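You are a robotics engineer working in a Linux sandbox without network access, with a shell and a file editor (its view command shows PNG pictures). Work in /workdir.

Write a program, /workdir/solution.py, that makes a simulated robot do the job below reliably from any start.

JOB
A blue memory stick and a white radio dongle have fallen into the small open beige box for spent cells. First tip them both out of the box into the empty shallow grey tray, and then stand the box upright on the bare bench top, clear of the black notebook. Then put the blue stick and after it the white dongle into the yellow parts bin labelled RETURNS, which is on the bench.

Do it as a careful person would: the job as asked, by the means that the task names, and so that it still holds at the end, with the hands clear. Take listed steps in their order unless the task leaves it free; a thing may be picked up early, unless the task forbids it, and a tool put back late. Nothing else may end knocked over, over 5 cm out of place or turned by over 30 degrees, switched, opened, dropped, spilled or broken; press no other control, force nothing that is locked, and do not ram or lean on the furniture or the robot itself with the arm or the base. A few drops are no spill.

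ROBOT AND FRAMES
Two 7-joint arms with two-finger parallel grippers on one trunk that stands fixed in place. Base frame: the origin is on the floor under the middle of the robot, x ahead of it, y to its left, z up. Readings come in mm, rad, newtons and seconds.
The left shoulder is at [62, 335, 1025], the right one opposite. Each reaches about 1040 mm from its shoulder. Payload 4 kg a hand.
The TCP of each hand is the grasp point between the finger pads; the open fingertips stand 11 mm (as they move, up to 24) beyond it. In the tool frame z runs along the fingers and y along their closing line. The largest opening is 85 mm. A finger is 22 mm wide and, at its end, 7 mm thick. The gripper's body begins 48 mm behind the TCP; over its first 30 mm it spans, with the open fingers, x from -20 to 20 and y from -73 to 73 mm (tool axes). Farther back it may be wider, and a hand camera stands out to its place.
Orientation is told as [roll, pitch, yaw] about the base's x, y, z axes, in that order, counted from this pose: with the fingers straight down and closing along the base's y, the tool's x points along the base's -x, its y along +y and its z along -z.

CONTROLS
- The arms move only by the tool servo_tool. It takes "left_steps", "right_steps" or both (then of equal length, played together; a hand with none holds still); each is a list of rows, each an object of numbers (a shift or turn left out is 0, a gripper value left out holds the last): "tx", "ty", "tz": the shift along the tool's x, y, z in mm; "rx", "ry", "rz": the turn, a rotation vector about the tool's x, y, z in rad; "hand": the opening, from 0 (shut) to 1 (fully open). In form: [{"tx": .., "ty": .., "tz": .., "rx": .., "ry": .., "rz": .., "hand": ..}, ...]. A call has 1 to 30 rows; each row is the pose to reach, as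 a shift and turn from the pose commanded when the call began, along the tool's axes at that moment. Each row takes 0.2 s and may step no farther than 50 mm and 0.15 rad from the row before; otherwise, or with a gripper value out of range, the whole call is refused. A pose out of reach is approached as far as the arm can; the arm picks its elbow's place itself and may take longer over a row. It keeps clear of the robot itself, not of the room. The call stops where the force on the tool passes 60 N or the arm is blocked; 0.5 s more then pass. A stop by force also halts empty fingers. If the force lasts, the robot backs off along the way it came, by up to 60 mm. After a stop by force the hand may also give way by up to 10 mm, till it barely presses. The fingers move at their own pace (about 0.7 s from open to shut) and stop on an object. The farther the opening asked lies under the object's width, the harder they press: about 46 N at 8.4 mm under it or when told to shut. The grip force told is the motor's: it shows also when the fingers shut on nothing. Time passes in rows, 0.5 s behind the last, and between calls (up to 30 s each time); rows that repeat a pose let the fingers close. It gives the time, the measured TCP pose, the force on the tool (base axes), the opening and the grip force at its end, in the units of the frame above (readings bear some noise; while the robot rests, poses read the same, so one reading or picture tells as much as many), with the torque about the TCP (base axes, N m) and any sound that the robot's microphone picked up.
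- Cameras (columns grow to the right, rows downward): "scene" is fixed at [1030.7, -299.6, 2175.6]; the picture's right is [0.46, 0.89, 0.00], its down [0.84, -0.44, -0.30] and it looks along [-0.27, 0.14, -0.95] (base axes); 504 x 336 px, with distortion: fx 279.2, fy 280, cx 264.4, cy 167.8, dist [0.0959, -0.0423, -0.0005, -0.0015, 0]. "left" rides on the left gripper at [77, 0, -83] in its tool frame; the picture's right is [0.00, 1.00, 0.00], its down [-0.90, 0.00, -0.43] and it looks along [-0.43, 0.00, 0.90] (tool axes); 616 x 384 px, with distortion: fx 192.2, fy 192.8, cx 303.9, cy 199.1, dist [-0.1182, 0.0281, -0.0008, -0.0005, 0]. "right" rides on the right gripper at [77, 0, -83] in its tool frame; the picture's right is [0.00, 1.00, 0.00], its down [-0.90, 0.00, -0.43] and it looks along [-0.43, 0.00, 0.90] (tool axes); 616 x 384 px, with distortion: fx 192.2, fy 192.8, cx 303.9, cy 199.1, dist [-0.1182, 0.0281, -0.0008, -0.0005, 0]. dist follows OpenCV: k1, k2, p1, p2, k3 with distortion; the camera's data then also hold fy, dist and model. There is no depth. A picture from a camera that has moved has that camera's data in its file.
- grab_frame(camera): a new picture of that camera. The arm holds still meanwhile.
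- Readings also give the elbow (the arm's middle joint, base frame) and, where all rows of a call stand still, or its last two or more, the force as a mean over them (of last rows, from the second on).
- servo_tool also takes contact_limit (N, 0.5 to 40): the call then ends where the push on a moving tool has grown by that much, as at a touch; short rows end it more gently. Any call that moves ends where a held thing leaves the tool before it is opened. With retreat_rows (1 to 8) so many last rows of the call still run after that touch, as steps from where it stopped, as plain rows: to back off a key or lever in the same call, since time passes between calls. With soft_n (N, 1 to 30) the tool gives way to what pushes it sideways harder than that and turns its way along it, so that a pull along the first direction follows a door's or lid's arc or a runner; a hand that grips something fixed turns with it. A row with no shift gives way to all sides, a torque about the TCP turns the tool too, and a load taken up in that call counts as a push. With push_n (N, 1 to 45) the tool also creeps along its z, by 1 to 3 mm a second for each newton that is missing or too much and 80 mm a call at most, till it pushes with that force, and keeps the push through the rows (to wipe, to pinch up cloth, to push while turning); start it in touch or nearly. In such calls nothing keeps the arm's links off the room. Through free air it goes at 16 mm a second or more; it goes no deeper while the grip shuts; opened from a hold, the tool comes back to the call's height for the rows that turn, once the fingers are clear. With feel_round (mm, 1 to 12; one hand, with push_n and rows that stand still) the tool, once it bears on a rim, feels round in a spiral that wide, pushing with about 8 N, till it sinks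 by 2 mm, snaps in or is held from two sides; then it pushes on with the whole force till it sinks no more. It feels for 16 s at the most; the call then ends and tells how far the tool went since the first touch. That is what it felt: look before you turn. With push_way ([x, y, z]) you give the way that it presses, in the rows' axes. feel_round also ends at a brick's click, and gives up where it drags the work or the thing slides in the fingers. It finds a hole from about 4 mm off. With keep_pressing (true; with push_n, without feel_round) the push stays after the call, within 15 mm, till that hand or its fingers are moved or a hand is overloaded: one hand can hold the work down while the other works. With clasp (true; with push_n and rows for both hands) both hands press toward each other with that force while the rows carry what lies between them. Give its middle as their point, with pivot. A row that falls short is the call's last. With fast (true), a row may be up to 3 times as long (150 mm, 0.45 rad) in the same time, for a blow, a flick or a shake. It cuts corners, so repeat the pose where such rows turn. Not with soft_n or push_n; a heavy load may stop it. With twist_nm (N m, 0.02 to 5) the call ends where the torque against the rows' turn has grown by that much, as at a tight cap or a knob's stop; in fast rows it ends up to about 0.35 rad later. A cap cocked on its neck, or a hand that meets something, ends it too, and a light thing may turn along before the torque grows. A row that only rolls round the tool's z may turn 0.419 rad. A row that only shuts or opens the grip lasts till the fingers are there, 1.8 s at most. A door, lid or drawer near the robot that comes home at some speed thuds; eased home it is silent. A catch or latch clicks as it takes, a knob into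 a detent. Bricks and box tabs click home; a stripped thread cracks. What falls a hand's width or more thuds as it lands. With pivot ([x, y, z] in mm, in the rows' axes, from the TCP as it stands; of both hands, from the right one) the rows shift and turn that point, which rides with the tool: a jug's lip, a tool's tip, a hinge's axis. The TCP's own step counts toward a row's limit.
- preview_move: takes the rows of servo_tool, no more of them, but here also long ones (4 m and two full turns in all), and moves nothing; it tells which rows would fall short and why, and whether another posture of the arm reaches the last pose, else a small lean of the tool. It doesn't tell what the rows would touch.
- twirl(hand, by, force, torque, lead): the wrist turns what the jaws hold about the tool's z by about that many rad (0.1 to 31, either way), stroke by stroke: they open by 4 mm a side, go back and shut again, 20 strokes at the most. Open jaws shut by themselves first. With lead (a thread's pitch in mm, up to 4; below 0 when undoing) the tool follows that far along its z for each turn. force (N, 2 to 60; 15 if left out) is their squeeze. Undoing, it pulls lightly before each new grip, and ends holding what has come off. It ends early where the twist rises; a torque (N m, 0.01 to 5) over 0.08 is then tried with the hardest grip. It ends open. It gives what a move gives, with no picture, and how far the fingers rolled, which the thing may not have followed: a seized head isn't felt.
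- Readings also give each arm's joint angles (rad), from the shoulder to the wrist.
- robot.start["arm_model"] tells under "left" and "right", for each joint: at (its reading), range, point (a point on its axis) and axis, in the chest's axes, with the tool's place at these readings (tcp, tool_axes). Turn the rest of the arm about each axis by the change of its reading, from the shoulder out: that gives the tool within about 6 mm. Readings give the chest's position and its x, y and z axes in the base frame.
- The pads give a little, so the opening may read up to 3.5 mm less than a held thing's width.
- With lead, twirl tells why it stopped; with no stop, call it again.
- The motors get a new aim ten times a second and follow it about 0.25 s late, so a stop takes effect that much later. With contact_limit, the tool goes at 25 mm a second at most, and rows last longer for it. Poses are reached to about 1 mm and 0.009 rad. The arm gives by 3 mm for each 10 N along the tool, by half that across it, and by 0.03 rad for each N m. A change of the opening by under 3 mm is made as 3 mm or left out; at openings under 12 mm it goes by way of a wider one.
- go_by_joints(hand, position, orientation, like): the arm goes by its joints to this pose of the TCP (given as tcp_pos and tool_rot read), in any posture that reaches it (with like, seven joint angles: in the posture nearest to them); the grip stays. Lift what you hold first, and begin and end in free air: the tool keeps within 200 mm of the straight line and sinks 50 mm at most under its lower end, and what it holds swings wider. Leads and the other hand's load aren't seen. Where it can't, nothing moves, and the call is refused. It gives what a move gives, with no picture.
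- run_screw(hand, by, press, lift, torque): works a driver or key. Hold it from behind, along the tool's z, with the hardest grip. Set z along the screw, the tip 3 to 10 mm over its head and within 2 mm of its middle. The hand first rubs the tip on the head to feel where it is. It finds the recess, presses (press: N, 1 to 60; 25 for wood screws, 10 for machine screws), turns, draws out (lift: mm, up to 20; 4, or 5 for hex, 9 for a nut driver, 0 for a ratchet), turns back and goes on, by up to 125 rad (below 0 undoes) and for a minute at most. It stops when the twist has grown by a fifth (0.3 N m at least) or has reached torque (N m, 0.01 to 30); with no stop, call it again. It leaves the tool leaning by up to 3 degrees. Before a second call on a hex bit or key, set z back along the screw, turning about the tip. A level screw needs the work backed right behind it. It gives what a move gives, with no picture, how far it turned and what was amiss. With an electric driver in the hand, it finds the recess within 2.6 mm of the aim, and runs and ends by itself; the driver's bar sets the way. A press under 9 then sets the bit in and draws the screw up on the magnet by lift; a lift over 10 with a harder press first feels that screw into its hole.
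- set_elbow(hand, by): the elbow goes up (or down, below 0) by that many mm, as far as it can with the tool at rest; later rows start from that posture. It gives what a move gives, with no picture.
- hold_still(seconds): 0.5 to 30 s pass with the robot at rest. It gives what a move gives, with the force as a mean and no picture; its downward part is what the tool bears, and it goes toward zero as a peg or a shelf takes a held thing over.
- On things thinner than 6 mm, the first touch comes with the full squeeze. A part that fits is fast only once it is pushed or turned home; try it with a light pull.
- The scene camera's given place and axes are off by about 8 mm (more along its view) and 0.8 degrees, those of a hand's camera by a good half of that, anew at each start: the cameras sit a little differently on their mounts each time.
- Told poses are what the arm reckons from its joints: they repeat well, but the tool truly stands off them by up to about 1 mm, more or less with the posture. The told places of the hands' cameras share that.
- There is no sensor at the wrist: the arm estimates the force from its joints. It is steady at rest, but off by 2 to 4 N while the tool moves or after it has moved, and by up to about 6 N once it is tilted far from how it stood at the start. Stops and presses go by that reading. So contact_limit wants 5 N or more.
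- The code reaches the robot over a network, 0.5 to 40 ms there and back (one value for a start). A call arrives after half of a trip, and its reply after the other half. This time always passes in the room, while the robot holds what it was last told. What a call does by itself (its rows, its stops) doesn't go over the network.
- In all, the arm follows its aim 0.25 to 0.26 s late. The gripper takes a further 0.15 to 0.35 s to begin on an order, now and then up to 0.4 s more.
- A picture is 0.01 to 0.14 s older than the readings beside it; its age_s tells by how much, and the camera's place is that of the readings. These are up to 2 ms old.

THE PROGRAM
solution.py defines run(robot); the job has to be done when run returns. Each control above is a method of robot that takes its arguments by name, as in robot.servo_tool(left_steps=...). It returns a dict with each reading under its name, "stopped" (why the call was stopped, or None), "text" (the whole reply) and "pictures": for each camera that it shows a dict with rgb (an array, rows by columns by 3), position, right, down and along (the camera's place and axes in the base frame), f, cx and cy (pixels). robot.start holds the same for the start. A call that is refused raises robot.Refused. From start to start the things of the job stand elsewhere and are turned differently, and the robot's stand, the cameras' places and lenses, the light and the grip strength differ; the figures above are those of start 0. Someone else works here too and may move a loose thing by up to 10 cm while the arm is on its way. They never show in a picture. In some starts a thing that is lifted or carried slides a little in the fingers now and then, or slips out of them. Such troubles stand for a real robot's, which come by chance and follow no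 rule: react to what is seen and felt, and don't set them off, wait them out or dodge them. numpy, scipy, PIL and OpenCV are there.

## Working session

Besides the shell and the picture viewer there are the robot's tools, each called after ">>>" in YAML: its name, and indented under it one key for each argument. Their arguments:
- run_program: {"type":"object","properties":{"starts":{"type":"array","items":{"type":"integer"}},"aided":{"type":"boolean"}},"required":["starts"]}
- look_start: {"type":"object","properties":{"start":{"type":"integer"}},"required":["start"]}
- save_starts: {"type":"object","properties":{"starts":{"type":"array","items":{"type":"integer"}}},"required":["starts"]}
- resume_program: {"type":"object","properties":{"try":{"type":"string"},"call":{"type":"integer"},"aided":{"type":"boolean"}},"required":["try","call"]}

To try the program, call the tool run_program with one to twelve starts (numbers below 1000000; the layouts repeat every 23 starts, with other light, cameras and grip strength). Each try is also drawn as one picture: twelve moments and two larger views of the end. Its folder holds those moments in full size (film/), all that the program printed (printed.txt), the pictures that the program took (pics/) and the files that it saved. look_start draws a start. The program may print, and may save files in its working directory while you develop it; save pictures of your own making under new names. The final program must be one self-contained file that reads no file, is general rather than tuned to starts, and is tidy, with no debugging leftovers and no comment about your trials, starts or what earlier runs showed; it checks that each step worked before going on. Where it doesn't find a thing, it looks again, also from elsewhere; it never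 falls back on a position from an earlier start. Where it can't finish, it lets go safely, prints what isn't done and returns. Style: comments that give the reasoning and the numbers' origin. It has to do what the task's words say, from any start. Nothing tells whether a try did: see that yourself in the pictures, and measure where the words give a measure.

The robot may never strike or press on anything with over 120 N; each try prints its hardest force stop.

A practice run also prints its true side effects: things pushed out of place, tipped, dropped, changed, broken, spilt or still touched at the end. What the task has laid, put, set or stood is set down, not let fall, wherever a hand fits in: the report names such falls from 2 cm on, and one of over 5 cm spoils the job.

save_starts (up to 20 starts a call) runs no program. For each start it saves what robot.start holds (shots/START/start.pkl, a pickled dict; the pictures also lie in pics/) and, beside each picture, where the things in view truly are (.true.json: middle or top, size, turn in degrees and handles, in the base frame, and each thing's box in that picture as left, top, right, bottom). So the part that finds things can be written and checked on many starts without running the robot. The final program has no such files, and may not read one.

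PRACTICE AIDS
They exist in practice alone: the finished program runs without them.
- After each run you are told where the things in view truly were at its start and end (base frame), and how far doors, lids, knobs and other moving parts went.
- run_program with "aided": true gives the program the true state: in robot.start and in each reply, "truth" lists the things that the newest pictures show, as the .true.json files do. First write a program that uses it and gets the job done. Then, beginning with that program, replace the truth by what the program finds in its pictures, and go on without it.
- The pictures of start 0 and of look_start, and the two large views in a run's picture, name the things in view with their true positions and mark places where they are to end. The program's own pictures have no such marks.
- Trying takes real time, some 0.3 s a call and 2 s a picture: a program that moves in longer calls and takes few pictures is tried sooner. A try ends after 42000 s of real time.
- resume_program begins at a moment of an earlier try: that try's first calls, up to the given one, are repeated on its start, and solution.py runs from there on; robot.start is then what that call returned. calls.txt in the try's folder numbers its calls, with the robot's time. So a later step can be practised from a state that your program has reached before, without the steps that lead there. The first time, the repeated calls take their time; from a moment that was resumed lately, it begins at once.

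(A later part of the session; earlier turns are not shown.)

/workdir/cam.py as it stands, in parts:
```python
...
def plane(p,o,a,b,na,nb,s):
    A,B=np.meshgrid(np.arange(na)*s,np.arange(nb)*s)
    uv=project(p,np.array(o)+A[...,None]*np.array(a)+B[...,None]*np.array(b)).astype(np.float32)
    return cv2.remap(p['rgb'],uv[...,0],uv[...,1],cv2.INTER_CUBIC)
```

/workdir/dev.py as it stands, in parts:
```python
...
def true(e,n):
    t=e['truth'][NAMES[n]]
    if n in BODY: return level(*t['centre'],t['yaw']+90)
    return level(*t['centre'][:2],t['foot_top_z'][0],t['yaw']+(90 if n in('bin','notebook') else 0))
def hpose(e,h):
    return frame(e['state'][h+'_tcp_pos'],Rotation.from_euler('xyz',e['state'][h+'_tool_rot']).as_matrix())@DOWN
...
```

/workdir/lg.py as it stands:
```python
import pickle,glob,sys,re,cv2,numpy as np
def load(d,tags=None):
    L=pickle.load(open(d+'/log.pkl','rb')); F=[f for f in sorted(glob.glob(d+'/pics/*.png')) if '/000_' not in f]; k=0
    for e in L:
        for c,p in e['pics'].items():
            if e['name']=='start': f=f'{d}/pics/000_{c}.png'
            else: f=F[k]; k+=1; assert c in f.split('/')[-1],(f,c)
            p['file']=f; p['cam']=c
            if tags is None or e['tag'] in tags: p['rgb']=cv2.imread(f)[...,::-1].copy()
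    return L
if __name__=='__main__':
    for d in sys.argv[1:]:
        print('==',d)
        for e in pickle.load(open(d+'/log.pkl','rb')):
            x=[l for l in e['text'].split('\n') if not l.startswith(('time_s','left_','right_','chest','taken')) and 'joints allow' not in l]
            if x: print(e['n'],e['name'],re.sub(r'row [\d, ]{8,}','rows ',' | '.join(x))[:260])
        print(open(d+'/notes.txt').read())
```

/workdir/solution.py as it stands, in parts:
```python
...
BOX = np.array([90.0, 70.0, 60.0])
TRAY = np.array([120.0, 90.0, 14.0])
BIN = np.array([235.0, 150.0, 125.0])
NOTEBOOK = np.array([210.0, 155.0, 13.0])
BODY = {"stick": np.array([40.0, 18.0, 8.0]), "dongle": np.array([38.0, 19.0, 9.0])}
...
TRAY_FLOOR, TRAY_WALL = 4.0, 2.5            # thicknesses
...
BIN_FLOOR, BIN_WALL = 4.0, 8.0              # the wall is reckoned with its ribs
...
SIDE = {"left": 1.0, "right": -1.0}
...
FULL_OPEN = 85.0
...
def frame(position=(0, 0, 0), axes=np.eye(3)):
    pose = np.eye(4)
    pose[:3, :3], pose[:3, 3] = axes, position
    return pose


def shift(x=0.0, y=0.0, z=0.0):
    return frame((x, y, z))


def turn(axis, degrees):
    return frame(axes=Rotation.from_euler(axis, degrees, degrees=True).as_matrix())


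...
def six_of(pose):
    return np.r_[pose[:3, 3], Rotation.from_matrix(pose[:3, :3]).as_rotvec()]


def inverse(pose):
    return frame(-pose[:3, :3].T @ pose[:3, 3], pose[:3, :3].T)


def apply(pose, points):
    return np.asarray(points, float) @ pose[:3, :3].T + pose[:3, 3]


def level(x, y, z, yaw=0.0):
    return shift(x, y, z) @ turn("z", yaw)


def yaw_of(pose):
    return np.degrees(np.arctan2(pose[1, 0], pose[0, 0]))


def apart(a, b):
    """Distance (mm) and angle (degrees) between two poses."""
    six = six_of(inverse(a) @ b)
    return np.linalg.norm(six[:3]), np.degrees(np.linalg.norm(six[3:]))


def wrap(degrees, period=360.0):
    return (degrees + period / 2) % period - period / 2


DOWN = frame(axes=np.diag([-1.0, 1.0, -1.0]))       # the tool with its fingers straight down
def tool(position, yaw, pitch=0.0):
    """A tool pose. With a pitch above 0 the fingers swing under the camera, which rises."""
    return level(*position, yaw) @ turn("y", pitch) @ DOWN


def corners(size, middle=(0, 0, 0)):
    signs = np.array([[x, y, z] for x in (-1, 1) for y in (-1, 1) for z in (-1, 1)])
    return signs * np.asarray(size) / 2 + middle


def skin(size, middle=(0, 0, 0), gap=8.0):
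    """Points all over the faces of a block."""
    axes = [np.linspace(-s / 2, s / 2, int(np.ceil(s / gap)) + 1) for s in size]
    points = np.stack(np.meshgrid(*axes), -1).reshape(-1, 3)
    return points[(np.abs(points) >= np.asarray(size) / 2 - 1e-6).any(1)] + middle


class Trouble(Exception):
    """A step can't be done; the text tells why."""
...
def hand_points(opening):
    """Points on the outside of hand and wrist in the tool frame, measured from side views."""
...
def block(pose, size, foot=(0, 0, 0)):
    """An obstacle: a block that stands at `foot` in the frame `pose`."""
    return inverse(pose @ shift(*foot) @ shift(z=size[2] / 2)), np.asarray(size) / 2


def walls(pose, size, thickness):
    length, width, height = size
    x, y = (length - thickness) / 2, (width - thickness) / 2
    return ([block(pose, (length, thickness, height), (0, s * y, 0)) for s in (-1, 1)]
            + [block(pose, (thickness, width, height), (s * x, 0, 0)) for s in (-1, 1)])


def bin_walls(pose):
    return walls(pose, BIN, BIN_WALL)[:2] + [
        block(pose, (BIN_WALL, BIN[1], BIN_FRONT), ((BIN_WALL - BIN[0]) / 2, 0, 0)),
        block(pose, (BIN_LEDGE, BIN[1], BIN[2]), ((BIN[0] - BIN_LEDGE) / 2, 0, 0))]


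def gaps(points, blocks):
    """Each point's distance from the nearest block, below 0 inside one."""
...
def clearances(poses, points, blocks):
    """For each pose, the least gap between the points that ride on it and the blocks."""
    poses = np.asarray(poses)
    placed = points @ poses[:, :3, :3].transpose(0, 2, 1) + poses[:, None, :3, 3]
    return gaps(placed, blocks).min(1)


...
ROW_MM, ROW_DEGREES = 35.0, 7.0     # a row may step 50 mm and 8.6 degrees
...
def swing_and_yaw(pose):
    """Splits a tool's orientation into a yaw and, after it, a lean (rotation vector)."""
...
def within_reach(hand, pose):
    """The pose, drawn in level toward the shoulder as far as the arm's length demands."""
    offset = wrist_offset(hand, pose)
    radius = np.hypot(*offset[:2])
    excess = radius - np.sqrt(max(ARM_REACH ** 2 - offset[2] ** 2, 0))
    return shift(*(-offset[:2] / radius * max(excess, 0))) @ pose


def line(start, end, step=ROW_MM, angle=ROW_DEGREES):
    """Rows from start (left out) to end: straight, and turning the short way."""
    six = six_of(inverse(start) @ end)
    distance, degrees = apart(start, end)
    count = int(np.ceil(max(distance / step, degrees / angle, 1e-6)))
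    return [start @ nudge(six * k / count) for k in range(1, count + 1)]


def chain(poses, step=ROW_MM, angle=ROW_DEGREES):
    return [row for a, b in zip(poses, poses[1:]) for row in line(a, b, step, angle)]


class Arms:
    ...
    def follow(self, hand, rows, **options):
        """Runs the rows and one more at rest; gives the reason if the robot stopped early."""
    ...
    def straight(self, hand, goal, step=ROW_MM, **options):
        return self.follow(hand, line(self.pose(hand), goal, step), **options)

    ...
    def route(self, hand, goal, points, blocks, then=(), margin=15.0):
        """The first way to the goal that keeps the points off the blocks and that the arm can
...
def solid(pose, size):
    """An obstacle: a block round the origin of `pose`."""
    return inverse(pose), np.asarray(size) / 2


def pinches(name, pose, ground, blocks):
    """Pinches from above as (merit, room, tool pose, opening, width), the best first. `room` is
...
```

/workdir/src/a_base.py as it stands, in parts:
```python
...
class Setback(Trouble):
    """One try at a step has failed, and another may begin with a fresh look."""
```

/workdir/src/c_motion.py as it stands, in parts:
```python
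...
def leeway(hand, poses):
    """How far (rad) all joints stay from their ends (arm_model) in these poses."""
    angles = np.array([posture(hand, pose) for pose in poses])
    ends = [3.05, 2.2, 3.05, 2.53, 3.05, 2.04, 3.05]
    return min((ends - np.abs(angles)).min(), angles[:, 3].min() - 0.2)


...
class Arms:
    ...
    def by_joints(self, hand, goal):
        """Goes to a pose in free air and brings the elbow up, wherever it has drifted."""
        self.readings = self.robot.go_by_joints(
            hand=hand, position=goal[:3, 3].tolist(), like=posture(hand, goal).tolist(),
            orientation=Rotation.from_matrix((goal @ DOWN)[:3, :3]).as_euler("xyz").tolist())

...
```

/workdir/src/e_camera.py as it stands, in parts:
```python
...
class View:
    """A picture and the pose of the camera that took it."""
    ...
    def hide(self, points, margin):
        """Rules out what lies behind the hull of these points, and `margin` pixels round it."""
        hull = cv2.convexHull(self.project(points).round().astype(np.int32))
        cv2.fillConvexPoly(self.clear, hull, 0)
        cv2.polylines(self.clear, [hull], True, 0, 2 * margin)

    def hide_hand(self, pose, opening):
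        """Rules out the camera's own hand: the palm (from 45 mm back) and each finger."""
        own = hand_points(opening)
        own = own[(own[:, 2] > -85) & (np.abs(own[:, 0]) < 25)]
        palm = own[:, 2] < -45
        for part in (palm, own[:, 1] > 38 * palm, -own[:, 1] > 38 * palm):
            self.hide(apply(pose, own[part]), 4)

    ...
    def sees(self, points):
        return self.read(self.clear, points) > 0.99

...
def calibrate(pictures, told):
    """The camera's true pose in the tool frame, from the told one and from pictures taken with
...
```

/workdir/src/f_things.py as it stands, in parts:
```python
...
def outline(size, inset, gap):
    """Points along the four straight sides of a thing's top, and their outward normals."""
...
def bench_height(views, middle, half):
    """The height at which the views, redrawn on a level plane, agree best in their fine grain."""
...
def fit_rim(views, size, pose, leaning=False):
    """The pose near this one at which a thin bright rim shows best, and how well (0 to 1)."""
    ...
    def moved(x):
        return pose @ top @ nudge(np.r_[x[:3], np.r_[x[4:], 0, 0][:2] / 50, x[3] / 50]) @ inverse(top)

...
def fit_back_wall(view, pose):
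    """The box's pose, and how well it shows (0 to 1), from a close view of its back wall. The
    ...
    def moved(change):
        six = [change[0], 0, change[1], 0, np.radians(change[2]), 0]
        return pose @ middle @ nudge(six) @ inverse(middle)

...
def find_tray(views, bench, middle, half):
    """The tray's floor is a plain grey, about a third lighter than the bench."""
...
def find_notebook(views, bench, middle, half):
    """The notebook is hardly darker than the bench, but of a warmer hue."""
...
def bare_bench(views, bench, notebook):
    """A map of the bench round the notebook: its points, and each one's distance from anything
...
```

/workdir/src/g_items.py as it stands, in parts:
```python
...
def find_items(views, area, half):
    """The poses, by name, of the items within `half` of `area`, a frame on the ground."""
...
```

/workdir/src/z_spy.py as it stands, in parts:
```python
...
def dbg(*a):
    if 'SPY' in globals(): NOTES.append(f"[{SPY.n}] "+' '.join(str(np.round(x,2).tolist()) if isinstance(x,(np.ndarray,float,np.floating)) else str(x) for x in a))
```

```bash
cd /workdir && cat > src/h_job.py <<'E'


# ---------------------------------------------------------------------------------------------
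# Moving about the bench and keeping track of the things on it
# ---------------------------------------------------------------------------------------------
SIZES = {"box": BOX, "tray": TRAY, "bin": BIN, "notebook": NOTEBOOK}
FINDERS = {"box": find_box, "tray": find_tray, "bin": find_bin}
CAMERA = np.array([77.0, 0.0, -83.0])       # a hand camera's place in the tool frame
REST = {hand: tool((430, 470 * side, 1160), 60 * side) for hand, side in SIDE.items()}
TOUCH = 7.0     # N; the force reading is off by up to 4 N while the arm moves
BUMP = 12.0     # N; ends a move that should touch nothing


class Workplace(Arms):
    """What is known of the bench, and the moves and looks that rest on it."""

    def __init__(self, robot):
        super().__init__(robot)
        self.mounts = {}        # by hand: the camera's pose in the tool frame
        self.bench = 900.0      # height of the bench top; a usual one until it is measured
        self.places = {}        # by name: where a thing was last known to be
        self.loads = {}         # by hand: the held thing's name and its pose in the tool frame

    def obstacles(self, but=()):
        """The bench and the things that stand on it."""
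        held = [name for name, _ in self.loads.values()]
        known = [name for name in SIZES if name in self.places and name not in (*but, *held)]
        return [block(level(600, 0, self.bench - 100), (2000, 3000, 100))] + [
            block(self.places[name], SIZES[name]) for name in known]

    def clutter(self):
        """Behind tray and notebook the bench is crowded: with cases and packs of up to 60 mm,
        and from 190 mm farther on with an antenna of 225 mm."""
        edge = 15 + max(apply(self.places[name], corners(SIZES[name]))[:, 0].max()
                        for name in ("tray", "notebook"))
        return [block(level(edge + gap + 300, 0, self.bench), (600, 3000, height))
                for gap, height in ((0, 60), (175, 230))]

    def bulk(self, hand):
        """Points on the hand and on what it holds, in the tool frame."""
        points = [hand_points(self.opening(hand))]
        if hand in self.loads:
            name, held = self.loads[hand]
            shape = skin(BOX, (0, 0, BOX[2] / 2), 15) if name == "box" else skin(BODY[name] + [24, 0, 0])
            points.append(apply(held, shape))
        return np.vstack(points)

    def drive(self, hand, rows, **options):
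        """Follows the rows and makes sure of the load. Tells whether a touch ended them."""
        start = self.pose(hand)
        stopped = self.follow(hand, rows, **options) or ""
        if hand in self.loads:
            name, held = self.loads[hand]
            narrowest = BOX[1] if name == "box" else BODY[name][2]
            if "left the tool" in stopped or self.opening(hand) < narrowest - 4.5:
                # Unless the robot felt it go, it fell before the move began.
                self.places[name] = (self.pose(hand) if stopped else start) @ held
                del self.loads[hand]
                raise Setback(f"the {name} slipped out of the fingers")
        if stopped and "contact_limit" not in options:
            raise Setback(f"the {hand} arm was stopped: {stopped}")
        if not stopped and max(apart(self.pose(hand), rows[-1])) > 4:
            raise Setback(f"the {hand} arm fell short of its aim")
        return bool(stopped)

    def slide(self, hand, goal, step=12.0, **options):
        return self.drive(hand, line(self.pose(hand), goal, step), **options)

    def go(self, hand, goal, then=(), avoid=()):
        """Goes to the goal if there is a free way and the arm can go on through the poses `then`."""
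        rows = self.route(hand, goal, self.bulk(hand), self.obstacles() + list(avoid),
                          chain([goal, *then]))
        if rows is not None:
            self.drive(hand, rows)
        return rows is not None

    def rest(self, hand):
        """Takes an empty hand straight up until it is over everything, and then to its side."""
        if apart(self.pose(hand), REST[hand])[0] > 5:
            rise = self.bench + 240 - self.pose(hand)[2, 3]
            if rise > 5:
                self.straight(hand, within_reach(hand, shift(z=rise) @ self.pose(hand)))
            self.by_joints(hand, REST[hand])

    def picture(self, hand):
        picture = self.robot.grab_frame(camera=hand)["pictures"][hand]
        return picture, self.pose(hand), self.opening(hand)

    def view(self, hand, picture, pose, opening):
        view = View(picture, pose @ self.mounts[hand])
        view.hide_hand(pose, opening)
        return view

    def look(self, hand):
        return self.view(hand, *self.picture(hand))

    def look_down(self, hand, place, height, offsets):
        """Views from `height` above a place on the bench, with the camera set back and aside by
        each of the offsets. Where the hand has no room there, they are taken from higher up."""
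        now, points = swing_and_yaw(self.pose(hand))[1], self.bulk(hand)
        for rise, turned in itertools.product((0, 35, 70, 120), sorted(range(-180, 180, 30), key=abs)):
            over = level(*place[:2], self.bench + height + rise, now + turned) @ DOWN
            poses = [within_reach(hand, over @ shift(x, y) @ shift(*-CAMERA)) for x, y in offsets]
            if (leeway(hand, poses) > 0.15
                    and clearances(chain([poses[0], *poses]), points, self.obstacles()).min() > 20
                    and self.go(hand, poses[0], poses[1:])):
                views = [self.look(hand)]
                for pose in poses[1:]:
                    self.slide(hand, pose, ROW_MM)
                    views.append(self.look(hand))
                return views
        raise Setback(f"the {hand} arm finds no way to a place from which to look")

    def locate(self, name, hand):
        """Finds the box, the tray or the bin afresh: round its last place, else from higher up
        and farther round. What is found off to the side gets another look from above."""
        close = SIZES[name][2] + 170, [(20, -35), (20, 35)], 140
        wide = 330, [(60, -130), (60, 130), (-60, 0)], 280
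        for height, offsets, half in (close, wide, close, wide, close):
            last = self.places[name][:2, 3]
            SPY.tag = name
            views = self.look_down(hand, last, height, offsets)
            pose = FINDERS[name](views, self.bench, last, np.array([half, half]))
            check(name, pose)
            if pose is not None:
                self.places[name] = pose
                if half == close[2] and np.hypot(*(pose[:2, 3] - last)) < 50:
                    return pose
        raise Trouble(f"I can't find the {name}")

    def survey(self):
        """Looks over the bench with both hands, and from other places if a thing stays unseen."""
        shots = {hand: [] for hand in SIDE}
        for hand in SIDE:
            self.by_joints(hand, REST[hand])
        for ahead, wider in ((0, 0), (70, 110)):
            for hand, side in SIDE.items():
                # Four yaws show the bench from all sides, and give the calibration four backgrounds.
                for x, y, yaw, pitch in ((500, 170, 0, -5), (520, 290, 90, 0),
                                         (470, 200, 180, 10), (500, 50, 255, 0)):
                    place = (x + ahead, 30 + side * (y + wider), 1130)
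                    SPY.tag = "survey"
                    if self.go(hand, within_reach(hand, tool(place, side * yaw, pitch))):
                        shots[hand].append(self.picture(hand))
                self.rest(hand)
            if all(self.mount_camera(hand, shots[hand]) for hand in SIDE) and self.map_bench(
                    [self.view(hand, *shot) for hand in SIDE for shot in shots[hand]]):
                return
        missing = ", ".join(name for name in SIZES if name not in self.places)
        raise Trouble(f"I can't make out these things: {missing}")

    def mount_camera(self, hand, shots):
        if len(shots) < 3:
            return False
        picture, pose, _ = shots[0]
        axes = Rotation.from_matrix(np.transpose([picture[k] for k in ("right", "down", "along")]))
        told = inverse(pose) @ frame(picture["position"], axes.as_matrix())
        self.mounts[hand], score = calibrate([shot[0] for shot in shots], told)
        dbg("mount", hand, score)
        return score > 0.3      # about 0.6 when it has found the gripper, 0.15 when not

    def map_bench(self, views):
        """Searches the part of the bench that the arms can work on; tells whether all is there."""
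        middle, half = np.array([520.0, 0.0]), np.array([220.0, 600.0])
        self.bench = bench_height(views, middle, half - [50, 200])
        found = {name: find(views, self.bench, middle, half) for name, find in FINDERS.items()}
        if found["box"] is not None:
            found["notebook"] = find_notebook(views, self.bench, found["box"][:2, 3], np.array([170, 170]))
        for name, pose in found.items(): check(name, pose)
        self.places = {name: pose for name, pose in found.items() if pose is not None}
        if len(self.places) < len(SIZES):
            return False
        self.bench = self.places["tray"][2, 3] - RIM_GLOW
        dbg("bench", self.bench)
        self.bare = bare_bench(views, self.bench, self.places["notebook"])
        return True


# ---------------------------------------------------------------------------------------------
# The job. The left hand works the box, and the right one the stick and the dongle.
# ---------------------------------------------------------------------------------------------
RIM_GLOW = 1.0      # a bright rim seems this much higher than it is

# The course of a pour: the box's tilt, the height of its lowest point over the bench (the tray's
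# rim is at 14), and how far its lip stays short of the tray's middle. Between 90 and 128 degrees
# the items slide out; then the box draws back from whatever may still lean on its lip.
POUR = [(75, 45, 32), (90, 20, 32), (108, 18, 32), (128, 18, 32),
        (128, 25, 42), (122, 55, 45), (80, 60, 32)]


def pouring(tray, heading, twist, tilt, height, short):
    """The box's pose in a pour. Twisted on its own axis, it pours over a corner of its rim,
    which funnels both items to one spot."""
    lip = [BOX[0] / 2 - 3, -np.sign(twist) * (BOX[1] / 2 - 3), BOX[2]]
    tipped = turn("y", tilt) @ turn("z", twist) @ shift(*np.negative(lip))
    lowest = apply(tipped, corners(BOX - [4, 4, 0], (0, 0, BOX[2] / 2)))[:, 2].min()
    return level(*tray[:3, 3], heading) @ shift(-short, 0, height - lowest) @ tipped


def inside(container, size, pose):
    return (np.abs(apply(inverse(container), pose[:3, 3])[:2]) < size[:2] / 2).all()


class Job(Workplace):

    def persist(self, step, *arguments):
        """Tries a step up to five times. After a setback the empty hands go back to their rest."""
        for _ in range(5):
            try:
                return step(*arguments)
            except Setback as setback:
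                print(f"Setback: {setback}.", SPY.n)
                for hand in SIDE.keys() - self.loads.keys():
                    self.rest(hand)
        raise Trouble("five tries at it have failed")

    # ----- the box -----

    def take_box(self):
        """Takes the box by its long walls. The hand comes in aslant from behind, so that it is
        still above the bench when the box is tipped by 128 degrees."""
        self.grip("left", FULL_OPEN)
        box = self.locate("box", "left")
        for pitch, flip in itertools.product((-50, -46, -42, -35, -20), (0, 180)):
            grasp = box @ turn("z", flip) @ tool((-14, 0, 38), 0, pitch)
            before, lifted = shift(z=25) @ grasp @ shift(z=-55), shift(z=32) @ grasp
            room = clearances([before, grasp], self.bulk("left"), self.obstacles(["box"])).min()
            if (room > 6 and leeway("left", [before, grasp]) > 0.06
                    and self.go("left", before, [grasp, lifted])):
                break
        else:
            raise Setback("the left hand finds no way to the box")
        SPY.tag = "boxpre"
        # The rim shows at a grazing angle from here, but well enough to tell if it has been moved.
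        seen, score = fit_rim([self.look("left")], BOX, box)
        dbg("pre", pitch, score, apart(seen, box)[0])
        if score < 0.35 or apart(seen, box)[0] > 9:
            raise Setback("the box is no longer where it was")
        bumped = self.slide("left", grasp, contact_limit=BUMP)
        if bumped or abs(self.grip("left", BOX[1] - 20) - BOX[1]) > 4:
            self.release_box()
            raise Setback("the fingers missed the box")
        self.loads["left"] = "box", inverse(grasp) @ box @ turn("z", flip)
        self.slide("left", lifted)

    def held_box(self):
        """Looks how the box sits in the fingers by now; gives the tool's pose in its frame."""
        tool_pose, held = self.pose("left"), self.loads["left"][1]
        SPY.tag = "held"
        seen, score = fit_back_wall(self.look("left"), tool_pose @ held)
        check_held(seen, score, apart(seen, tool_pose @ held))
        # The fit is good to about 3 mm; less than that is no slide.
        if score > 0.55 and apart(seen, tool_pose @ held)[0] > 3:
            self.loads["left"] = "box", inverse(tool_pose) @ seen
        return inverse(self.loads["left"][1])

    def release_box(self):
        self.loads.pop("left", None)
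        self.grip("left", FULL_OPEN)
        self.straight("left", shift(z=25) @ self.pose("left") @ shift(z=-55), 12)

    def watch_tray(self):
        """Finds the tray, and stations the right hand off to its right, looking at it."""
        tray = self.locate("tray", "right")
        for bearing in (-100, -80, -120, -60):
            # Pitched by 30 degrees, the camera has the tray in the half that the fingers leave free.
            post = level(*tray[:2, 3], self.bench, bearing) @ tool((330, 0, 200), 0, 30)
            if leeway("right", [post]) > 0.1 and self.go("right", post):
                return
        self.rest("right")

    def tray_has_moved(self):
        """Judges it by the part of the tray's rim that the left hand and the box leave in view."""
        SPY.tag = "watch"
        view, tray, points = self.look("right"), self.places["tray"], self.bulk("left")
        for part in np.array_split(points[np.argsort(points[:, 2])], 5):
            view.hide(apply(self.pose("left"), part), 3)
        share = view.sees(apply(tray, outline(TRAY, 0, 3)[0])).mean()
        seen, score = fit_rim([view], TRAY, tray)
        dbg("watch", share, score, apart(seen, tray)[0])
        return False

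    def plan_pours(self, grip):
        """The headings and twists for a pour, the best first: along the tray, with room for the
        hand and leeway in its joints."""
        tray, points, plans = self.places["tray"], self.bulk("left"), []
        blocks = self.obstacles(["tray"])[1:] + self.clutter()
        for heading, twist in itertools.product(range(40, 241, 10), (-38, 38)):
            poses = [pouring(tray, heading, twist, *stage) @ grip for stage in POUR]
            room, ease = clearances(poses, points, blocks).min(), leeway("left", poses)
            if room > 10 and ease > 0.05:
                cost = abs(wrap(heading - yaw_of(tray), 180)) + max(40 - room, 0)
                plans.append((cost + 150 * max(0.5 - ease, 0), heading, twist))
        return [plan[1:] for plan in sorted(plans)]

    def pour(self):
        grip, tray = self.held_box(), self.places["tray"]
        for heading, twist in self.plan_pours(grip)[:8]:
            poses = [pouring(tray, heading, twist, *stage) @ grip for stage in POUR]
            if self.go("left", poses[0], poses[1:], self.clutter()):
                break
        else:
            raise Setback("the left hand finds no way to pour into the tray")
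        dbg("pour", heading, twist, wrap(heading - yaw_of(tray), 180), leeway("left", poses))
        if self.tray_has_moved():
            raise Setback("the tray has been moved")
        for last, stage in zip(POUR, POUR[1:]):
            # While the items slide, the box turns by 1.5 degrees a row: they come out gently.
            grip, angle = self.held_box(), 1.5 if stage[0] > last[0] >= 90 else 4.0
            marks = [pouring(tray, heading, twist, *between) @ grip
                     for between in np.linspace(last, stage, 4)[1:]]
            self.drive("left", chain([self.pose("left"), *marks], 6, angle))

    def carry_box_aside(self):
        """Brings the box over a bare part of the bench; gives the pose in which it is to stand."""
        grip, (plane, room) = self.held_box(), self.bare
        spots, room = plane[::12, ::12].reshape(-1, 3), room[::12, ::12].ravel()
        blocks = self.obstacles()[1:] + self.clutter()
        room = np.minimum(room, gaps(spots, blocks))
        plans, points = [], self.bulk("left")
        # The box's corners lie 57 mm from its middle.
        for spot, spot_room in zip(spots[room > 60], room[room > 60]):
            for yaw in range(-45, 46, 15):
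                stand = level(*spot, yaw)
                hand_room = clearances([stand @ grip], points, blocks)[0]
                ease = leeway("left", [stand @ grip, shift(z=45) @ stand @ grip])
                if hand_room > 10 and ease > 0.08:
                    merit = min(spot_room, 90) + min(hand_room, 40) / 2 + 60 * min(ease, 0.3)
                    plans.append((merit - 0.1 * abs(yaw) - 0.03 * apart(stand, self.pose("left"))[0], stand))
        for _, stand in sorted(plans, key=lambda plan: -plan[0])[:6]:
            if self.go("left", shift(z=40) @ stand @ grip, [stand @ grip], self.clutter()):
                dbg("spot", stand[:3, 3], yaw_of(stand), len(plans))
                return stand
        raise Setback("the left hand finds no bare place for the box")

    def tip_out(self):
        if "left" not in self.loads:
            self.watch_tray()
            self.take_box()
        else:
            self.watch_tray()
        self.pour()
        self.poured = True

    def check_tray(self):
        self.stand = self.carry_box_aside()
        found = self.items_in_tray()
        if len(found) < 2:
            raise Trouble("not both items are in the tray")

    def stand_box(self):
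        if "left" not in self.loads:
            self.take_box()
        stand = self.carry_box_aside()
        self.slide("left", shift(z=20) @ stand @ self.held_box())
        grip = self.held_box()
        touched = self.slide("left", shift(z=-12) @ stand @ grip, 1.5, contact_limit=TOUCH)
        self.places["box"] = self.pose("left") @ inverse(grip)
        dbg("down", touched, self.places["box"][2, 3] - self.bench)
        if not touched:
            raise Setback("the box has not met the bench")
        self.release_box()
        box = self.locate("box", "left")
        foot = apply(box, skin(BOX * [1, 1, 0]))
        if abs(box[2, 3] - self.bench) > 6 or gaps(foot, [block(self.places["notebook"], NOTEBOOK)]).min() < 15:
            raise Setback("the box does not stand clear on the bare bench")
        self.rest("left")

    # ----- the stick and the dongle -----

    def items_in_tray(self):
        """Four close views from all round show how the items lie, and the tray exactly."""
        for _ in range(3):
            last = self.places["tray"][:2, 3]
            SPY.tag = "items"
            views = self.look_down("right", last, 140, [(60, 0), (10, 65), (-35, 0), (10, -65)])
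            tray = find_tray(views, self.bench, last, np.array([30, 30]))
            check("tray", tray)
            if tray is not None:
                self.places["tray"], self.bench = tray, tray[2, 3] - RIM_GLOW
                found = find_items(views, tray @ shift(z=TRAY_FLOOR - RIM_GLOW), TRAY[:2] / 2)
                for name in BODY: check(name, found.get(name))
                self.places.update(found)
                return found
            self.locate("tray", "right")
        raise Setback("the tray does not show in the close views")

    def items_in_bin(self):
        bin_pose = self.places["bin"]
        SPY.tag = "inbin"
        views = self.look_down("right", bin_pose[:2, 3], 265, [(25, -25), (-15, 25)])
        found = find_items(views, bin_pose @ shift(z=BIN_FLOOR), BIN[:2] / 2 - BIN_WALL)
        for name in BODY: check(name, found.get(name))
        self.places.update(found)
        return found

    def pinch(self, name, found, ground):
        """Picks an item up between the fingertips."""
        blocks = walls(self.places["tray"] @ shift(z=-RIM_GLOW), TRAY, TRAY_WALL)
        blocks += [solid(pose, BODY[other]) for other, pose in found.items() if other != name]
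        around = self.obstacles(["tray"])[1:]
        for merit, room, pinch, opening, width in pinches(name, found[name], ground, blocks)[:40]:
            if room < 0:
                continue
            self.grip("right", opening)
            now = self.pose("right")
            for grasp in sorted([pinch, pinch @ turn("z", 180)], key=lambda g: apart(g, now)[1]):
                above = shift(z=35) @ grasp
                if (clearances([grasp], hand_points(opening), around)[0] > 8
                        and leeway("right", [above, grasp]) > 0.03 and self.go("right", above, [grasp])):
                    dbg("pinch", name, merit, room, opening, width)
                    return self.close_on(name, found[name], grasp, opening, width)
        raise Setback(f"the fingers have no room at the {name}")

    def close_on(self, name, item, grasp, opening, width):
        self.slide("right", shift(z=16) @ grasp)
        if self.slide("right", grasp, 2.0, contact_limit=TOUCH):
            dbg("touch", self.pose("right")[2, 3] - grasp[2, 3])
            if self.pose("right")[2, 3] - grasp[2, 3] > 2:
                raise Setback(f"a finger came down on something beside the {name}")
            self.straight("right", shift(z=2) @ self.pose("right"))
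        grasp = self.pose("right")
        reached = self.grip("right", 0)
        dbg("closed", reached)
        if reached < BODY[name][2] - 4:
            self.grip("right", opening)
            raise Setback(f"the fingers missed the {name}")
        self.loads["right"] = name, inverse(grasp) @ item
        self.slide("right", shift(z=35) @ grasp, 10)

    def lay_in_bin(self):
        """Lowers the held item to the bin's floor. The hand is wider than the bin and its camera
        stands far out, so it fits in only when it is turned askew and pitched a little."""
        name, held = self.loads["right"]
        bin_pose, wider = self.places["bin"], self.opening("right") + 8
        points = np.vstack([self.bulk("right"), hand_points(wider)])
        points = points[points[:, 2] > -135]
        blocks = bin_walls(bin_pose)
        if name == "dongle":
            blocks.append(solid(self.places["stick"], BODY["stick"] + [30, 10, 20]))
        poses = []
        for yaw, pitch in itertools.product((50, 65, 115, 130, 230, 245, 295, 310), (8, 14)):
            height = BIN_FLOOR - apply(tool((0, 0, 0), yaw, pitch), points)[:, 2].min()
            poses += [bin_pose @ tool((x, y, height), yaw, pitch)
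                      for x in range(-60, 61, 20) for y in range(-30, 31, 5)]
        room = np.concatenate([clearances(some, points, blocks) for some in np.array_split(poses, 16)])
        for k in np.argsort(-room)[:60]:
            down, above = poses[k], within_reach("right", shift(z=140) @ poses[k])
            if room[k] > 2 and leeway("right", [above, down]) > 0.1 and self.go("right", above, [down]):
                break
        else:
            raise Setback("the hand finds no way into the bin")
        dbg("place", room[k], six_of(inverse(bin_pose) @ down @ DOWN), apart(above, shift(z=140) @ down)[0])
        SPY.tag = "overbin"
        self.look("right")
        if self.slide("right", shift(z=22) @ down, 10, contact_limit=BUMP):
            self.slide("right", above)
            self.locate("bin", "right")
            raise Setback("the hand met the bin")
        touched = self.slide("right", shift(z=-12) @ down, 1.5, contact_limit=TOUCH)
        dbg("down", touched, self.pose("right")[2, 3] - down[2, 3])
        if not touched:
            self.slide("right", above)
            raise Setback(f"the {name} has not met the bin's floor")
        self.places[name] = self.pose("right") @ held
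        del self.loads["right"]
        self.grip("right", wider)
        self.slide("right", above, 15)

    def put_in_bin(self, name):
        if "right" not in self.loads:
            self.grip("right", FULL_OPEN)
            self.locate("bin", "right")
            found = self.items_in_tray()
            if name not in found:
                raise Trouble(f"I can't find the {name}")
            self.pinch(name, found, self.bench + TRAY_FLOOR)
        self.lay_in_bin()
        self.grip("right", FULL_OPEN)
        if name not in self.items_in_bin():
            raise Trouble(f"the {name} does not show in the bin")


def run(robot):
    job = Job(robot)
    try:
        job.persist(job.survey)
        job.persist(job.tip_out)
        job.persist(job.stand_box)
        job.persist(job.put_in_bin, "stick")
        job.persist(job.put_in_bin, "dongle")
        job.rest("right")
        print("done")
    except (Trouble, robot.Refused) as trouble:
        print("NOT DONE", SPY.n, trouble)
        SPY.tag = "end"
        for camera in ("scene", "left", "right"): robot.grab_frame(camera=camera)
E
cat >> src/z_spy.py <<'E'
NAMES={'box':'spent cell box','tray':'flashed board tray','bin':'parts bin','stick':'memory stick','dongle':'radio dongle','notebook':'notebook'}
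def check(n,p):
    t=SPY.T.get(NAMES[n])
    if p is None: dbg('SEE',n,'none',*([t['centre']] if t else []))
    elif t is None: dbg('see',n,p[:3,3])
    elif n in BODY: dbg('see',n,p[:3,3]-t['centre'],'slope/roll',Rotation.from_matrix(p[:3,:3]).as_euler('ZYX',degrees=True)[1:].round(),t['foot_top_z'])
    else: dbg('see',n,p[:3,3]-[*t['centre'][:2],t['foot_top_z'][0]],wrap(yaw_of(p)-t['yaw']-(90 if n in('bin','notebook') else 0),360 if n=='bin' else 180))
def check_held(p,score,a):
    t=SPY.T.get(NAMES['box'])
    dbg('held',score,a[0],*([apply(p,[0,0,30])-t['centre'],np.degrees(np.arccos(p[2,2]))-t['tilt']] if t else []))
E
cat > build.sh <<'E'
#!/bin/bash
cd /workdir; cat src/[a-i]_*.py src/z_spy.py > solution.py; python3 -m py_compile solution.py && python3 -m pyflakes solution.py 2>/dev/null; wc -l solution.py
E
chmod +x build.sh; ./build.sh; grep -n "def note" -A6 src/z_spy.py | head -3
```

```text
1450 solution.py
8:    def note(s,rep,name,k):
9-        s.seen={t['name']:t for t in rep.get('truth',[])}; s.T.update(s.seen)
10-        if 'time_s' in rep: s.state={a:b for a,b in rep.items() if a not in('pictures','truth','text','arm_model')}
```

>>> run_program:
  starts: [26,33]
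  aided: true

```text
start 26: the program ran to its end; ended at 180 s after 71 calls; force stops 0; side effects: cell box is still touched; picture: runs/011_start26/film.png
truly, at the start (base frame, mm): spent cell box middle [480.0, 200.0, 953.0], turned 0.0 degrees; flashed board tray middle [398.0, 31.0, 917.0], turned 20.0 degrees; bench top top [630.0, -90.0, 910.0], turned -90.0 degrees; parts bin middle [428.0, -172.0, 972.0], turned 60.0 degrees; radio dongle middle [476.0, 200.0, 939.0], turned -90.0 degrees; notebook middle [490.0, 210.0, 916.0], turned -90.0 degrees; case lid middle [645.0, -150.0, 945.0], turned -90.0 degrees; field case middle [645.0, -150.0, 927.0], turned -90.0 degrees; pen middle [630.0, 30.0, 915.0], turned -78.0 degrees
truly, at the end (base frame, mm): spent cell box middle [485.0, 200.0, 984.0], turned -1.0 degrees; flashed board tray middle [398.0, 31.0, 917.0], turned 20.0 degrees; bench top top [630.0, -90.0, 910.0], turned -90.0 degrees; parts bin middle [428.0, -172.0, 972.0], turned 60.0 degrees; radio dongle middle [481.0, 195.0, 970.0], turned -92.0 degrees; notebook middle [490.0, 210.0, 916.0], turned -90.0 degrees; pen middle [630.0, 30.0, 915.0], turned -78.0 degrees; radio board middle [682.0, 368.0, 918.0], turned -93.0 degrees; battery lead middle [685.0, 6.0, 934.0]; pack 09 battery plug middle [682.0, -21.0, 914.0], turned -2.0 degrees; blank board tray middle [710.0, 405.0, 917.0], turned -90.0 degrees; soldering iron middle [670.0, -571.0, 949.0], turned -90.0 degrees; radio board middle [739.0, 368.0, 918.0], turned -91.0 degrees; radio board middle [682.0, 442.0, 918.0], turned -88.0 degrees; battery pack middle [740.0, 5.0, 939.0], turned -92.0 degrees; iron rest middle [670.0, -588.0, 937.0],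 turned -90.0 degrees
truly, parts that move: flash button slides from 0 (shut) to 2 (open) mm: -0 at the start, -0 to -0 on the way, -0 at the end
Setback: the left hand finds no way to pour into the tray. 50
Setback: the right arm fell short of its aim. 54
Setback: the right arm fell short of its aim. 58
Setback: the right arm fell short of its aim. 62
Setback: the right arm fell short of its aim. 66
NOT DONE 68 five tries at it have failed

start 33: the program ran to its end; ended at 291 s after 156 calls; force stops 0; side effects: none; picture: runs/011_start33/film.png
truly, at the start (base frame, mm): spent cell box middle [530.0, 250.0, 953.0], turned 0.0 degrees; flashed board tray middle [513.0, 59.0, 917.0], turned -63.0 degrees; bench top top [680.0, -40.0, 910.0], turned -90.0 degrees; parts bin middle [480.0, -159.0, 972.0], turned -106.0 degrees; radio dongle middle [526.0, 250.0, 939.0], turned -90.0 degrees; notebook middle [540.0, 260.0, 916.0], turned -90.0 degrees; case lid middle [695.0, -100.0, 945.0], turned -90.0 degrees; field case middle [695.0, -100.0, 927.0], turned -90.0 degrees
truly, at the end (base frame, mm): spent cell box middle [569.0, 483.0, 940.0], turned -15.0 degrees; flashed board tray middle [513.0, 59.0, 917.0], turned -63.0 degrees; bench top top [680.0, -40.0, 910.0], turned -90.0 degrees; memory stick middle [435.0, -119.0, 918.0], turned -156.0 degrees; parts bin middle [480.0, -159.0, 972.0], turned -106.0 degrees; radio dongle middle [490.0, -198.0, 918.0], turned -82.0 degrees; notebook middle [540.0, 260.0, 916.0], turned -90.0 degrees; soldering iron middle [720.0, -521.0, 949.0], turned -90.0 degrees; iron rest middle [720.0, -538.0, 937.0], turned -90.0 degrees; microfibre cloth middle [613.0, 708.0, 921.0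], its own corners [[503.0, 801.0, 922.0], [518.0, 604.0, 921.0], [716.0, 618.0, 921.0], [701.0, 815.0, 921.0]], 100% lying open; radio board middle [732.0, 492.0, 918.0], turned -88.0 degrees; radio board middle [732.0, 418.0, 918.0], turned -93.0 degrees; blank board tray middle [760.0, 455.0, 917.0], turned -90.0 degrees; iron cord middle [782.0, -456.0, 917.0]; radio board middle [789.0, 492.0, 918.0], turned -89.0 degrees; radio board middle [789.0, 418.0, 918.0], turned -91.0 degrees
truly, parts that move: sweep button slides from 0 (shut) to 2 (open) mm: -0 at the start, -0 to -0 on the way, -0 at the end; flash button slides from 0 (shut) to 2 (open) mm: -0 at the start, -0 to -0 on the way, -0 at the end; top bench drawer slides from 0 (shut) to 380 (open) mm: 0 at the start, 0 to 0 on the way, 0 at the end
done
```

```bash
cd /workdir && python3 lg.py runs/011_start26 runs/011_start33 | cut -c1-260
```

```text
== runs/011_start26
[30] mount left 0.57
[30] mount right 0.5
[30] see box [-0.07, 0.02, 0.02] -0.07
[30] see tray [10.92, 4.42, 2.39] -0.75
[30] see bin [0.53, 0.03, 3.0] -0.62
[30] see notebook [-0.07, 0.02, 3.0] 0.0
[30] bench 911.39
[35] see tray [-0.13, -0.58, 1.13] -0.74
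[43] see box [0.33, 0.36, -0.42] 0.07
[46] pre -46 0.66 1.73
[50] held 0.83 3.86 [-0.41, 0.29, 0.1] 0.1
cpu 12

== runs/011_start33
74 servo_tool stopped in row 18 (left hand): the force on the tool changed by as much as was asked; the commanded pose now lies on the row's line, as far along as the tool got
111 servo_tool stopped in row 21 (right hand): the force on the tool changed by as much as was asked; the commanded pose now lies on the row's line, as far along as the tool got
146 servo_tool stopped in row 20 (right hand): the force on the tool changed by as much as was asked; the commanded pose now lies on the row's line, as far along as the tool got
[30] mount left 0.7
[30] mount right 0.6
[30] see box [-0.78, -0.04, -1.4] -0.02
[30] see tray [-0.65, 0.54, 0.47] 0.21
[30] see bin [-0.28, -0.76, 0.0] -0.44
[30] see notebook [-0.78, -0.04, 0.0] 0.0
[30] bench 909.47
[35] see tray [0.16, -0.82, 0.52] 0.2
[43] see box [-0.92, -0.21, -0.53] 0.1
[46] pre -50 0.61 5.4
[50] held 0.87 2.39 [-2.08, -0.77, -0.61] 0.04
[53] pour 120 38 2.8 0.53
[54] watch 0.54 0.24 2.37
[55] held 0.8 4.76 [-1.45, 0.46, -1.49] 0.1
[57] held 0.8 1.34 [-1.24, -0.96, -0.19] 0.64
[59] held 0.83 0.7 [-1.5, -0.04, -0.6] 0.11
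[61] held 0.84 0.93 [-0.82, -0.05, 0.06] 0.19
[63] held 0.8 0.76 [-0.87, -1.03, 0.49] 0.22
[65] held 0.76 1.14 [-0.61, 0.24, -0.1] -0.03
[67] held 0.79 0.23 [-1.65, -0.31, -1.25] 0.13
[70] spot [569.22, 481.96, 909.47] -15.0 90
[71] held 0.77 2.77 [-1.66, -1.29, -0.32] 0.44
[73] held 0.72 0.23 [1.13, -1.19, 0.95] 0.24
[74] down True 1.02
[81] see box [-1.56, -0.15, -0.41] 0.55
[89] see bin [-0.41, -0.89, -0.53] -0.22
[98] see tray [0.28, -0.25, 0.86] -0.01
[98] stick strength 0.56
[98] dongle strength 0.88
[98] see stick [0.01, -0.53, -0.11] slope/roll [-0.0, 0.0] [914.0, 922.0]
[98] see dongle [0.03, 0.46, 0.09] slope/roll [-0.0, -0.0] [914.0, 923.0]
[101] pinch stick 10.27 5.36 31.01 18.01
[104] closed 18.2
[108] place 6.28 [-40.0, 10.0, 33.7, 0.11, 0.23, -0.87] 0.0
[111] down True -2.47
[119] stick strength 0.48
[119] dongle strength 0.03
[119] see stick [-0.42, -0.85, -1.49] slope/roll [0.0, 0.0] [914.0, 922.0]
[119] SEE dongle none [493.0, 52.0, 918.0]
[125] see bin [-0.92, -0.99, -0.14] -0.62
[134] see tray [0.14, -0.1, 0.45] -0.03
[134] stick strength 0.0
[134] dongle strength 0.69
[134] SEE stick none [435.0, -119.0, 918.0]
[134] see dongle [-0.01, 0.3, -0.57] slope/roll [-0.0, -0.0] [914.0, 923.0]
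[137] pinch dongle 11.5 6.5 51.01 38.01
[140] closed 38.0
[143] place 6.44 [20.0, -30.0, 31.34, -0.25, 0.16, 2.0] 0.0
[146] down True -0.09
[154] stick strength 0.37
[154] dongle strength 0.75
[154] see stick [-0.62, -1.97, 4.75] slope/roll [5.0, 35.0] [914.0, 922.0]
[154] see dongle [-0.6, 0.06, -0.6] slope/roll [-0.0, -0.0] [914.0, 923.0]
cpu 32
```

View /workdir/runs/011_start33/film.png

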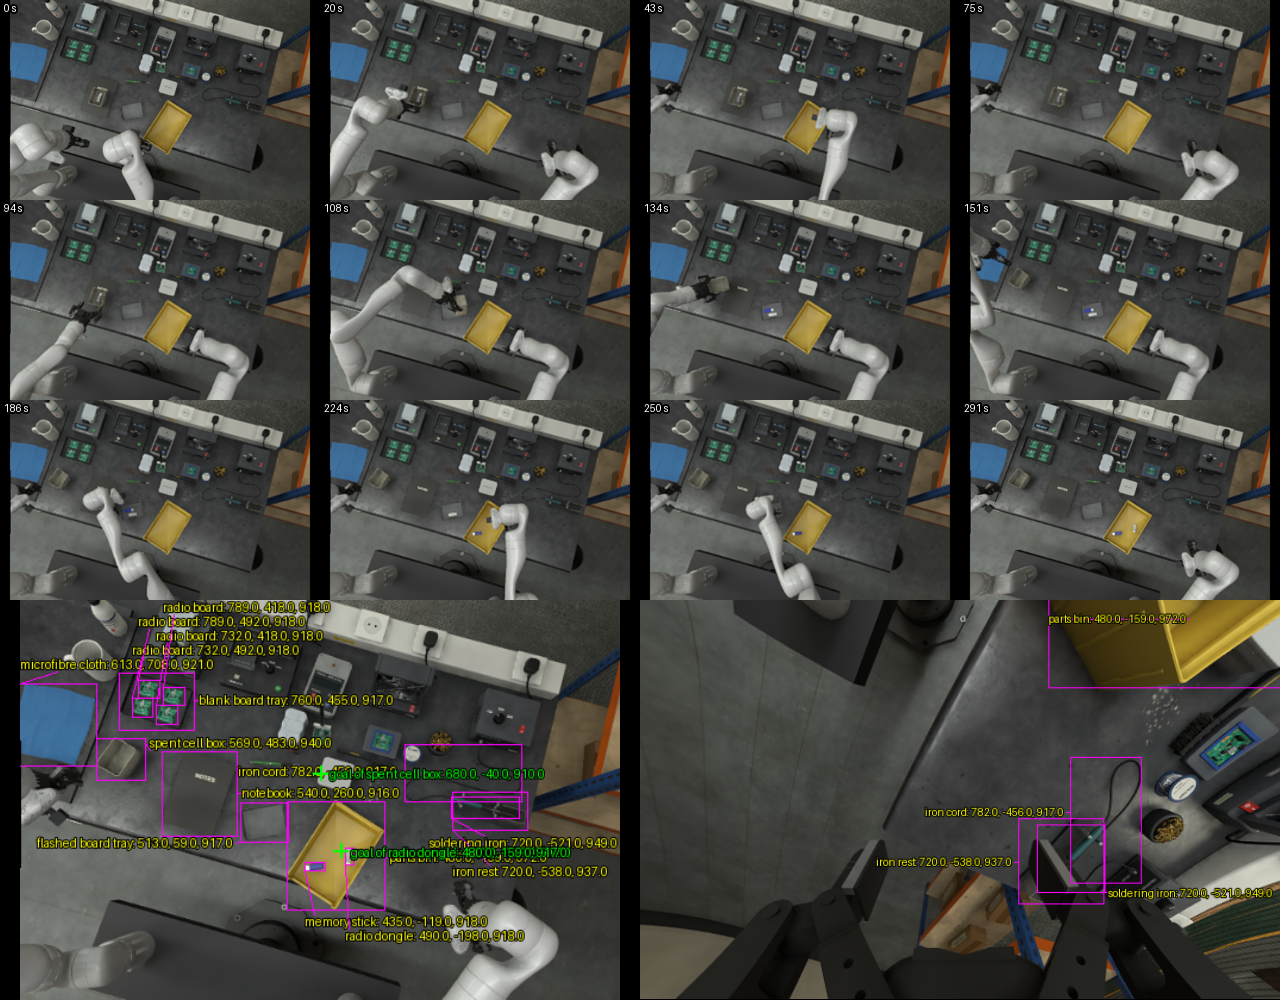

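```bash
cd /workdir && cat >> dev.py <<'E'
class _S: tag=''; n=0
SPY=_S()
def check(*a): pass
def check_held(*a): pass
class Mock:
    Refused=KeyError
    def __init__(s,st): s.start=st
def mock(e):
    j=Job(Mock(dict(e['state']))); j.bench=910
    j.places={n:true(e,n) for n in SIZES}; return j
def survey_views(d,L=None):
    L=L or lg.load(d,tags=['survey']); j=Job(Mock(L[0]['state'])); sh={h:[(e['pics'][h],hpose(e,h),85.) for e in L if e['tag']=='survey' and h in e['pics']] for h in SIDE}
    for h in SIDE: j.mount_camera(h,sh[h])
    return j,[j.view(h,*s) for h in SIDE for s in sh[h]]
E
python3 - <<'E'
from dev import *
L=lg.load('runs/011_start26',tags=[])
e=[e for e in L if e['n']==50][0]; j=mock(e); print(j.places['tray'])
grip=tool((-14,0,38),0,-46); j.loads['left']=('box',inverse(grip))
pts=j.bulk('left'); names=['bin','notebook','c1','c2']; bl=j.obstacles(['tray'])[1:]+j.clutter()
for h in range(30,261,10):
    o=''
    for tw in (-38,38):
        P=[pouring(j.places['tray'],h,tw,*s)@grip for s in POUR]
        o+=f" | {[int(clearances(P,pts,[b]).min()) for b in bl]} {leeway('left',P):.2f}"
    print(h,o)
for e in L:
    if 49<e['n']<60: print(e['n'],e['name'],e['state']['right_tcp_pos'] if 'state' in e else '',e['state']['right_tool_rot'] if 'state' in e else '',e['text'][:100].replace('\n',' '))
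E
```

```text
[[  0.94  -0.34   0.   398.  ]
 [  0.34   0.94   0.    31.  ]
 [  0.     0.     1.   910.  ]
 [  0.     0.     0.     1.  ]]
30  | [-1, 16, 1, 160] -0.09 | [-1, 72, -27, 38] -0.49
40  | [-12, 15, 41, 209] -0.03 | [-11, 56, -27, 35] -0.33
50  | [-22, 15, 93, 264] -0.03 | [-17, 41, -27, 43] -0.18
60  | [-18, 15, 150, 322] -0.01 | [-18, 28, -26, 62] -0.05
70  | [-15, 15, 163, 337] 0.03 | [-15, 19, -25, 90] 0.08
80  | [-12, 20, 159, 334] -0.02 | [-14, 17, -17, 128] 0.20
90  | [-16, 29, 157, 332] -0.16 | [-16, 16, 5, 173] 0.31
100  | [-21, 37, 142, 315] -0.28 | [-21, 15, 55, 209] 0.40
110  | [-16, 47, 128, 301] -0.32 | [-20, 15, 110, 223] 0.45
120  | [-14, 58, 117, 289] -0.26 | [-11, 15, 118, 228] 0.28
130  | [-8, 71, 108, 280] -0.14 | [0, 20, 112, 237] 0.11
140  | [-6, 74, 103, 275] 0.01 | [14, 26, 106, 244] -0.05
150  | [-10, 68, 100, 273] 0.18 | [31, 25, 104, 250] -0.20
160  | [-13, 64, 102, 274] 0.35 | [33, 24, 105, 260] -0.30
170  | [-13, 61, 106, 270] 0.44 | [37, 24, 108, 270] -0.31
180  | [-16, 59, 114, 268] 0.36 | [42, 31, 114, 268] -0.23
190  | [-13, 56, 108, 270] 0.27 | [41, 40, 106, 270] -0.10
200  | [-26, 48, 105, 260] 0.15 | [34, 48, 102, 274] 0.05
210  | [-33, 40, 104, 250] 0.03 | [26, 47, 100, 273] 0.01
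220  | [-55, 33, 106, 244] -0.10 | [15, 38, 103, 275] -0.02
230  | [-60, 27, 112, 237] -0.25 | [3, 29, 108, 280] -0.03
240  | [-60, 20, 118, 228] -0.40 | [0, 21, 117, 289] -0.05
250  | [-60, 15, 110, 223] -0.56 | [0, 15, 128, 301] -0.08
260  | [-58, 11, 55, 209] -0.75 | [-9, 11, 142, 315] -0.07
50 grab_frame [340.8, -294.7, 1110.4] [-0.002, 0.529, -1.746] taken
51 servo_tool [340.9, -294.9, 1151.4] [-0.002, 0.529, -1.746] time_s: 99.1 left_tcp_pos: [466.6, 199.2, 991.6] left_tool_rot: [0.002, -0.801, 0.004] left_force: [
52 go_by_joints [430.2, -469.8, 1160.1] [0.0, -0.002, -1.047] time_s: 101.8 left_tcp_pos: [466.6, 199.2, 991.7] left_tool_rot: [0.002, -0.801, 0.004] left_force: 
54 servo_tool [364.6, 89.1, 1017.0] [-0.022, 0.002, 2.622] time_s: 107.8 left_tcp_pos: [467.2, 202.6, 989.3] left_tool_rot: [0.017, -0.805, -0.002] left_force:
55 servo_tool [367.9, 91.3, 1146.3] [-0.002, -0.002, 2.618] time_s: 109.3 left_tcp_pos: [466.5, 200.0, 992.0] left_tool_rot: [0.002, -0.801, 0.003] left_force: 
56 go_by_joints [429.9, -470.0, 1159.6] [0.001, -0.003, -1.049] time_s: 121.3 left_tcp_pos: [466.5, 200.0, 992.1] left_tool_rot: [0.002, -0.801, 0.003] left_force: 
58 servo_tool [363.3, 90.4, 1016.5] [-0.014, 0.002, 2.623] time_s: 127.4 left_tcp_pos: [467.6, 201.6, 990.5] left_tool_rot: [0.014, -0.804, 0.003] left_force: 
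59 servo_tool [366.5, 90.6, 1148.3] [0.0, -0.002, 2.618] time_s: 128.9 left_tcp_pos: [466.3, 199.9, 992.2] left_tool_rot: [0.002, -0.801, 0.004] left_force: 
```

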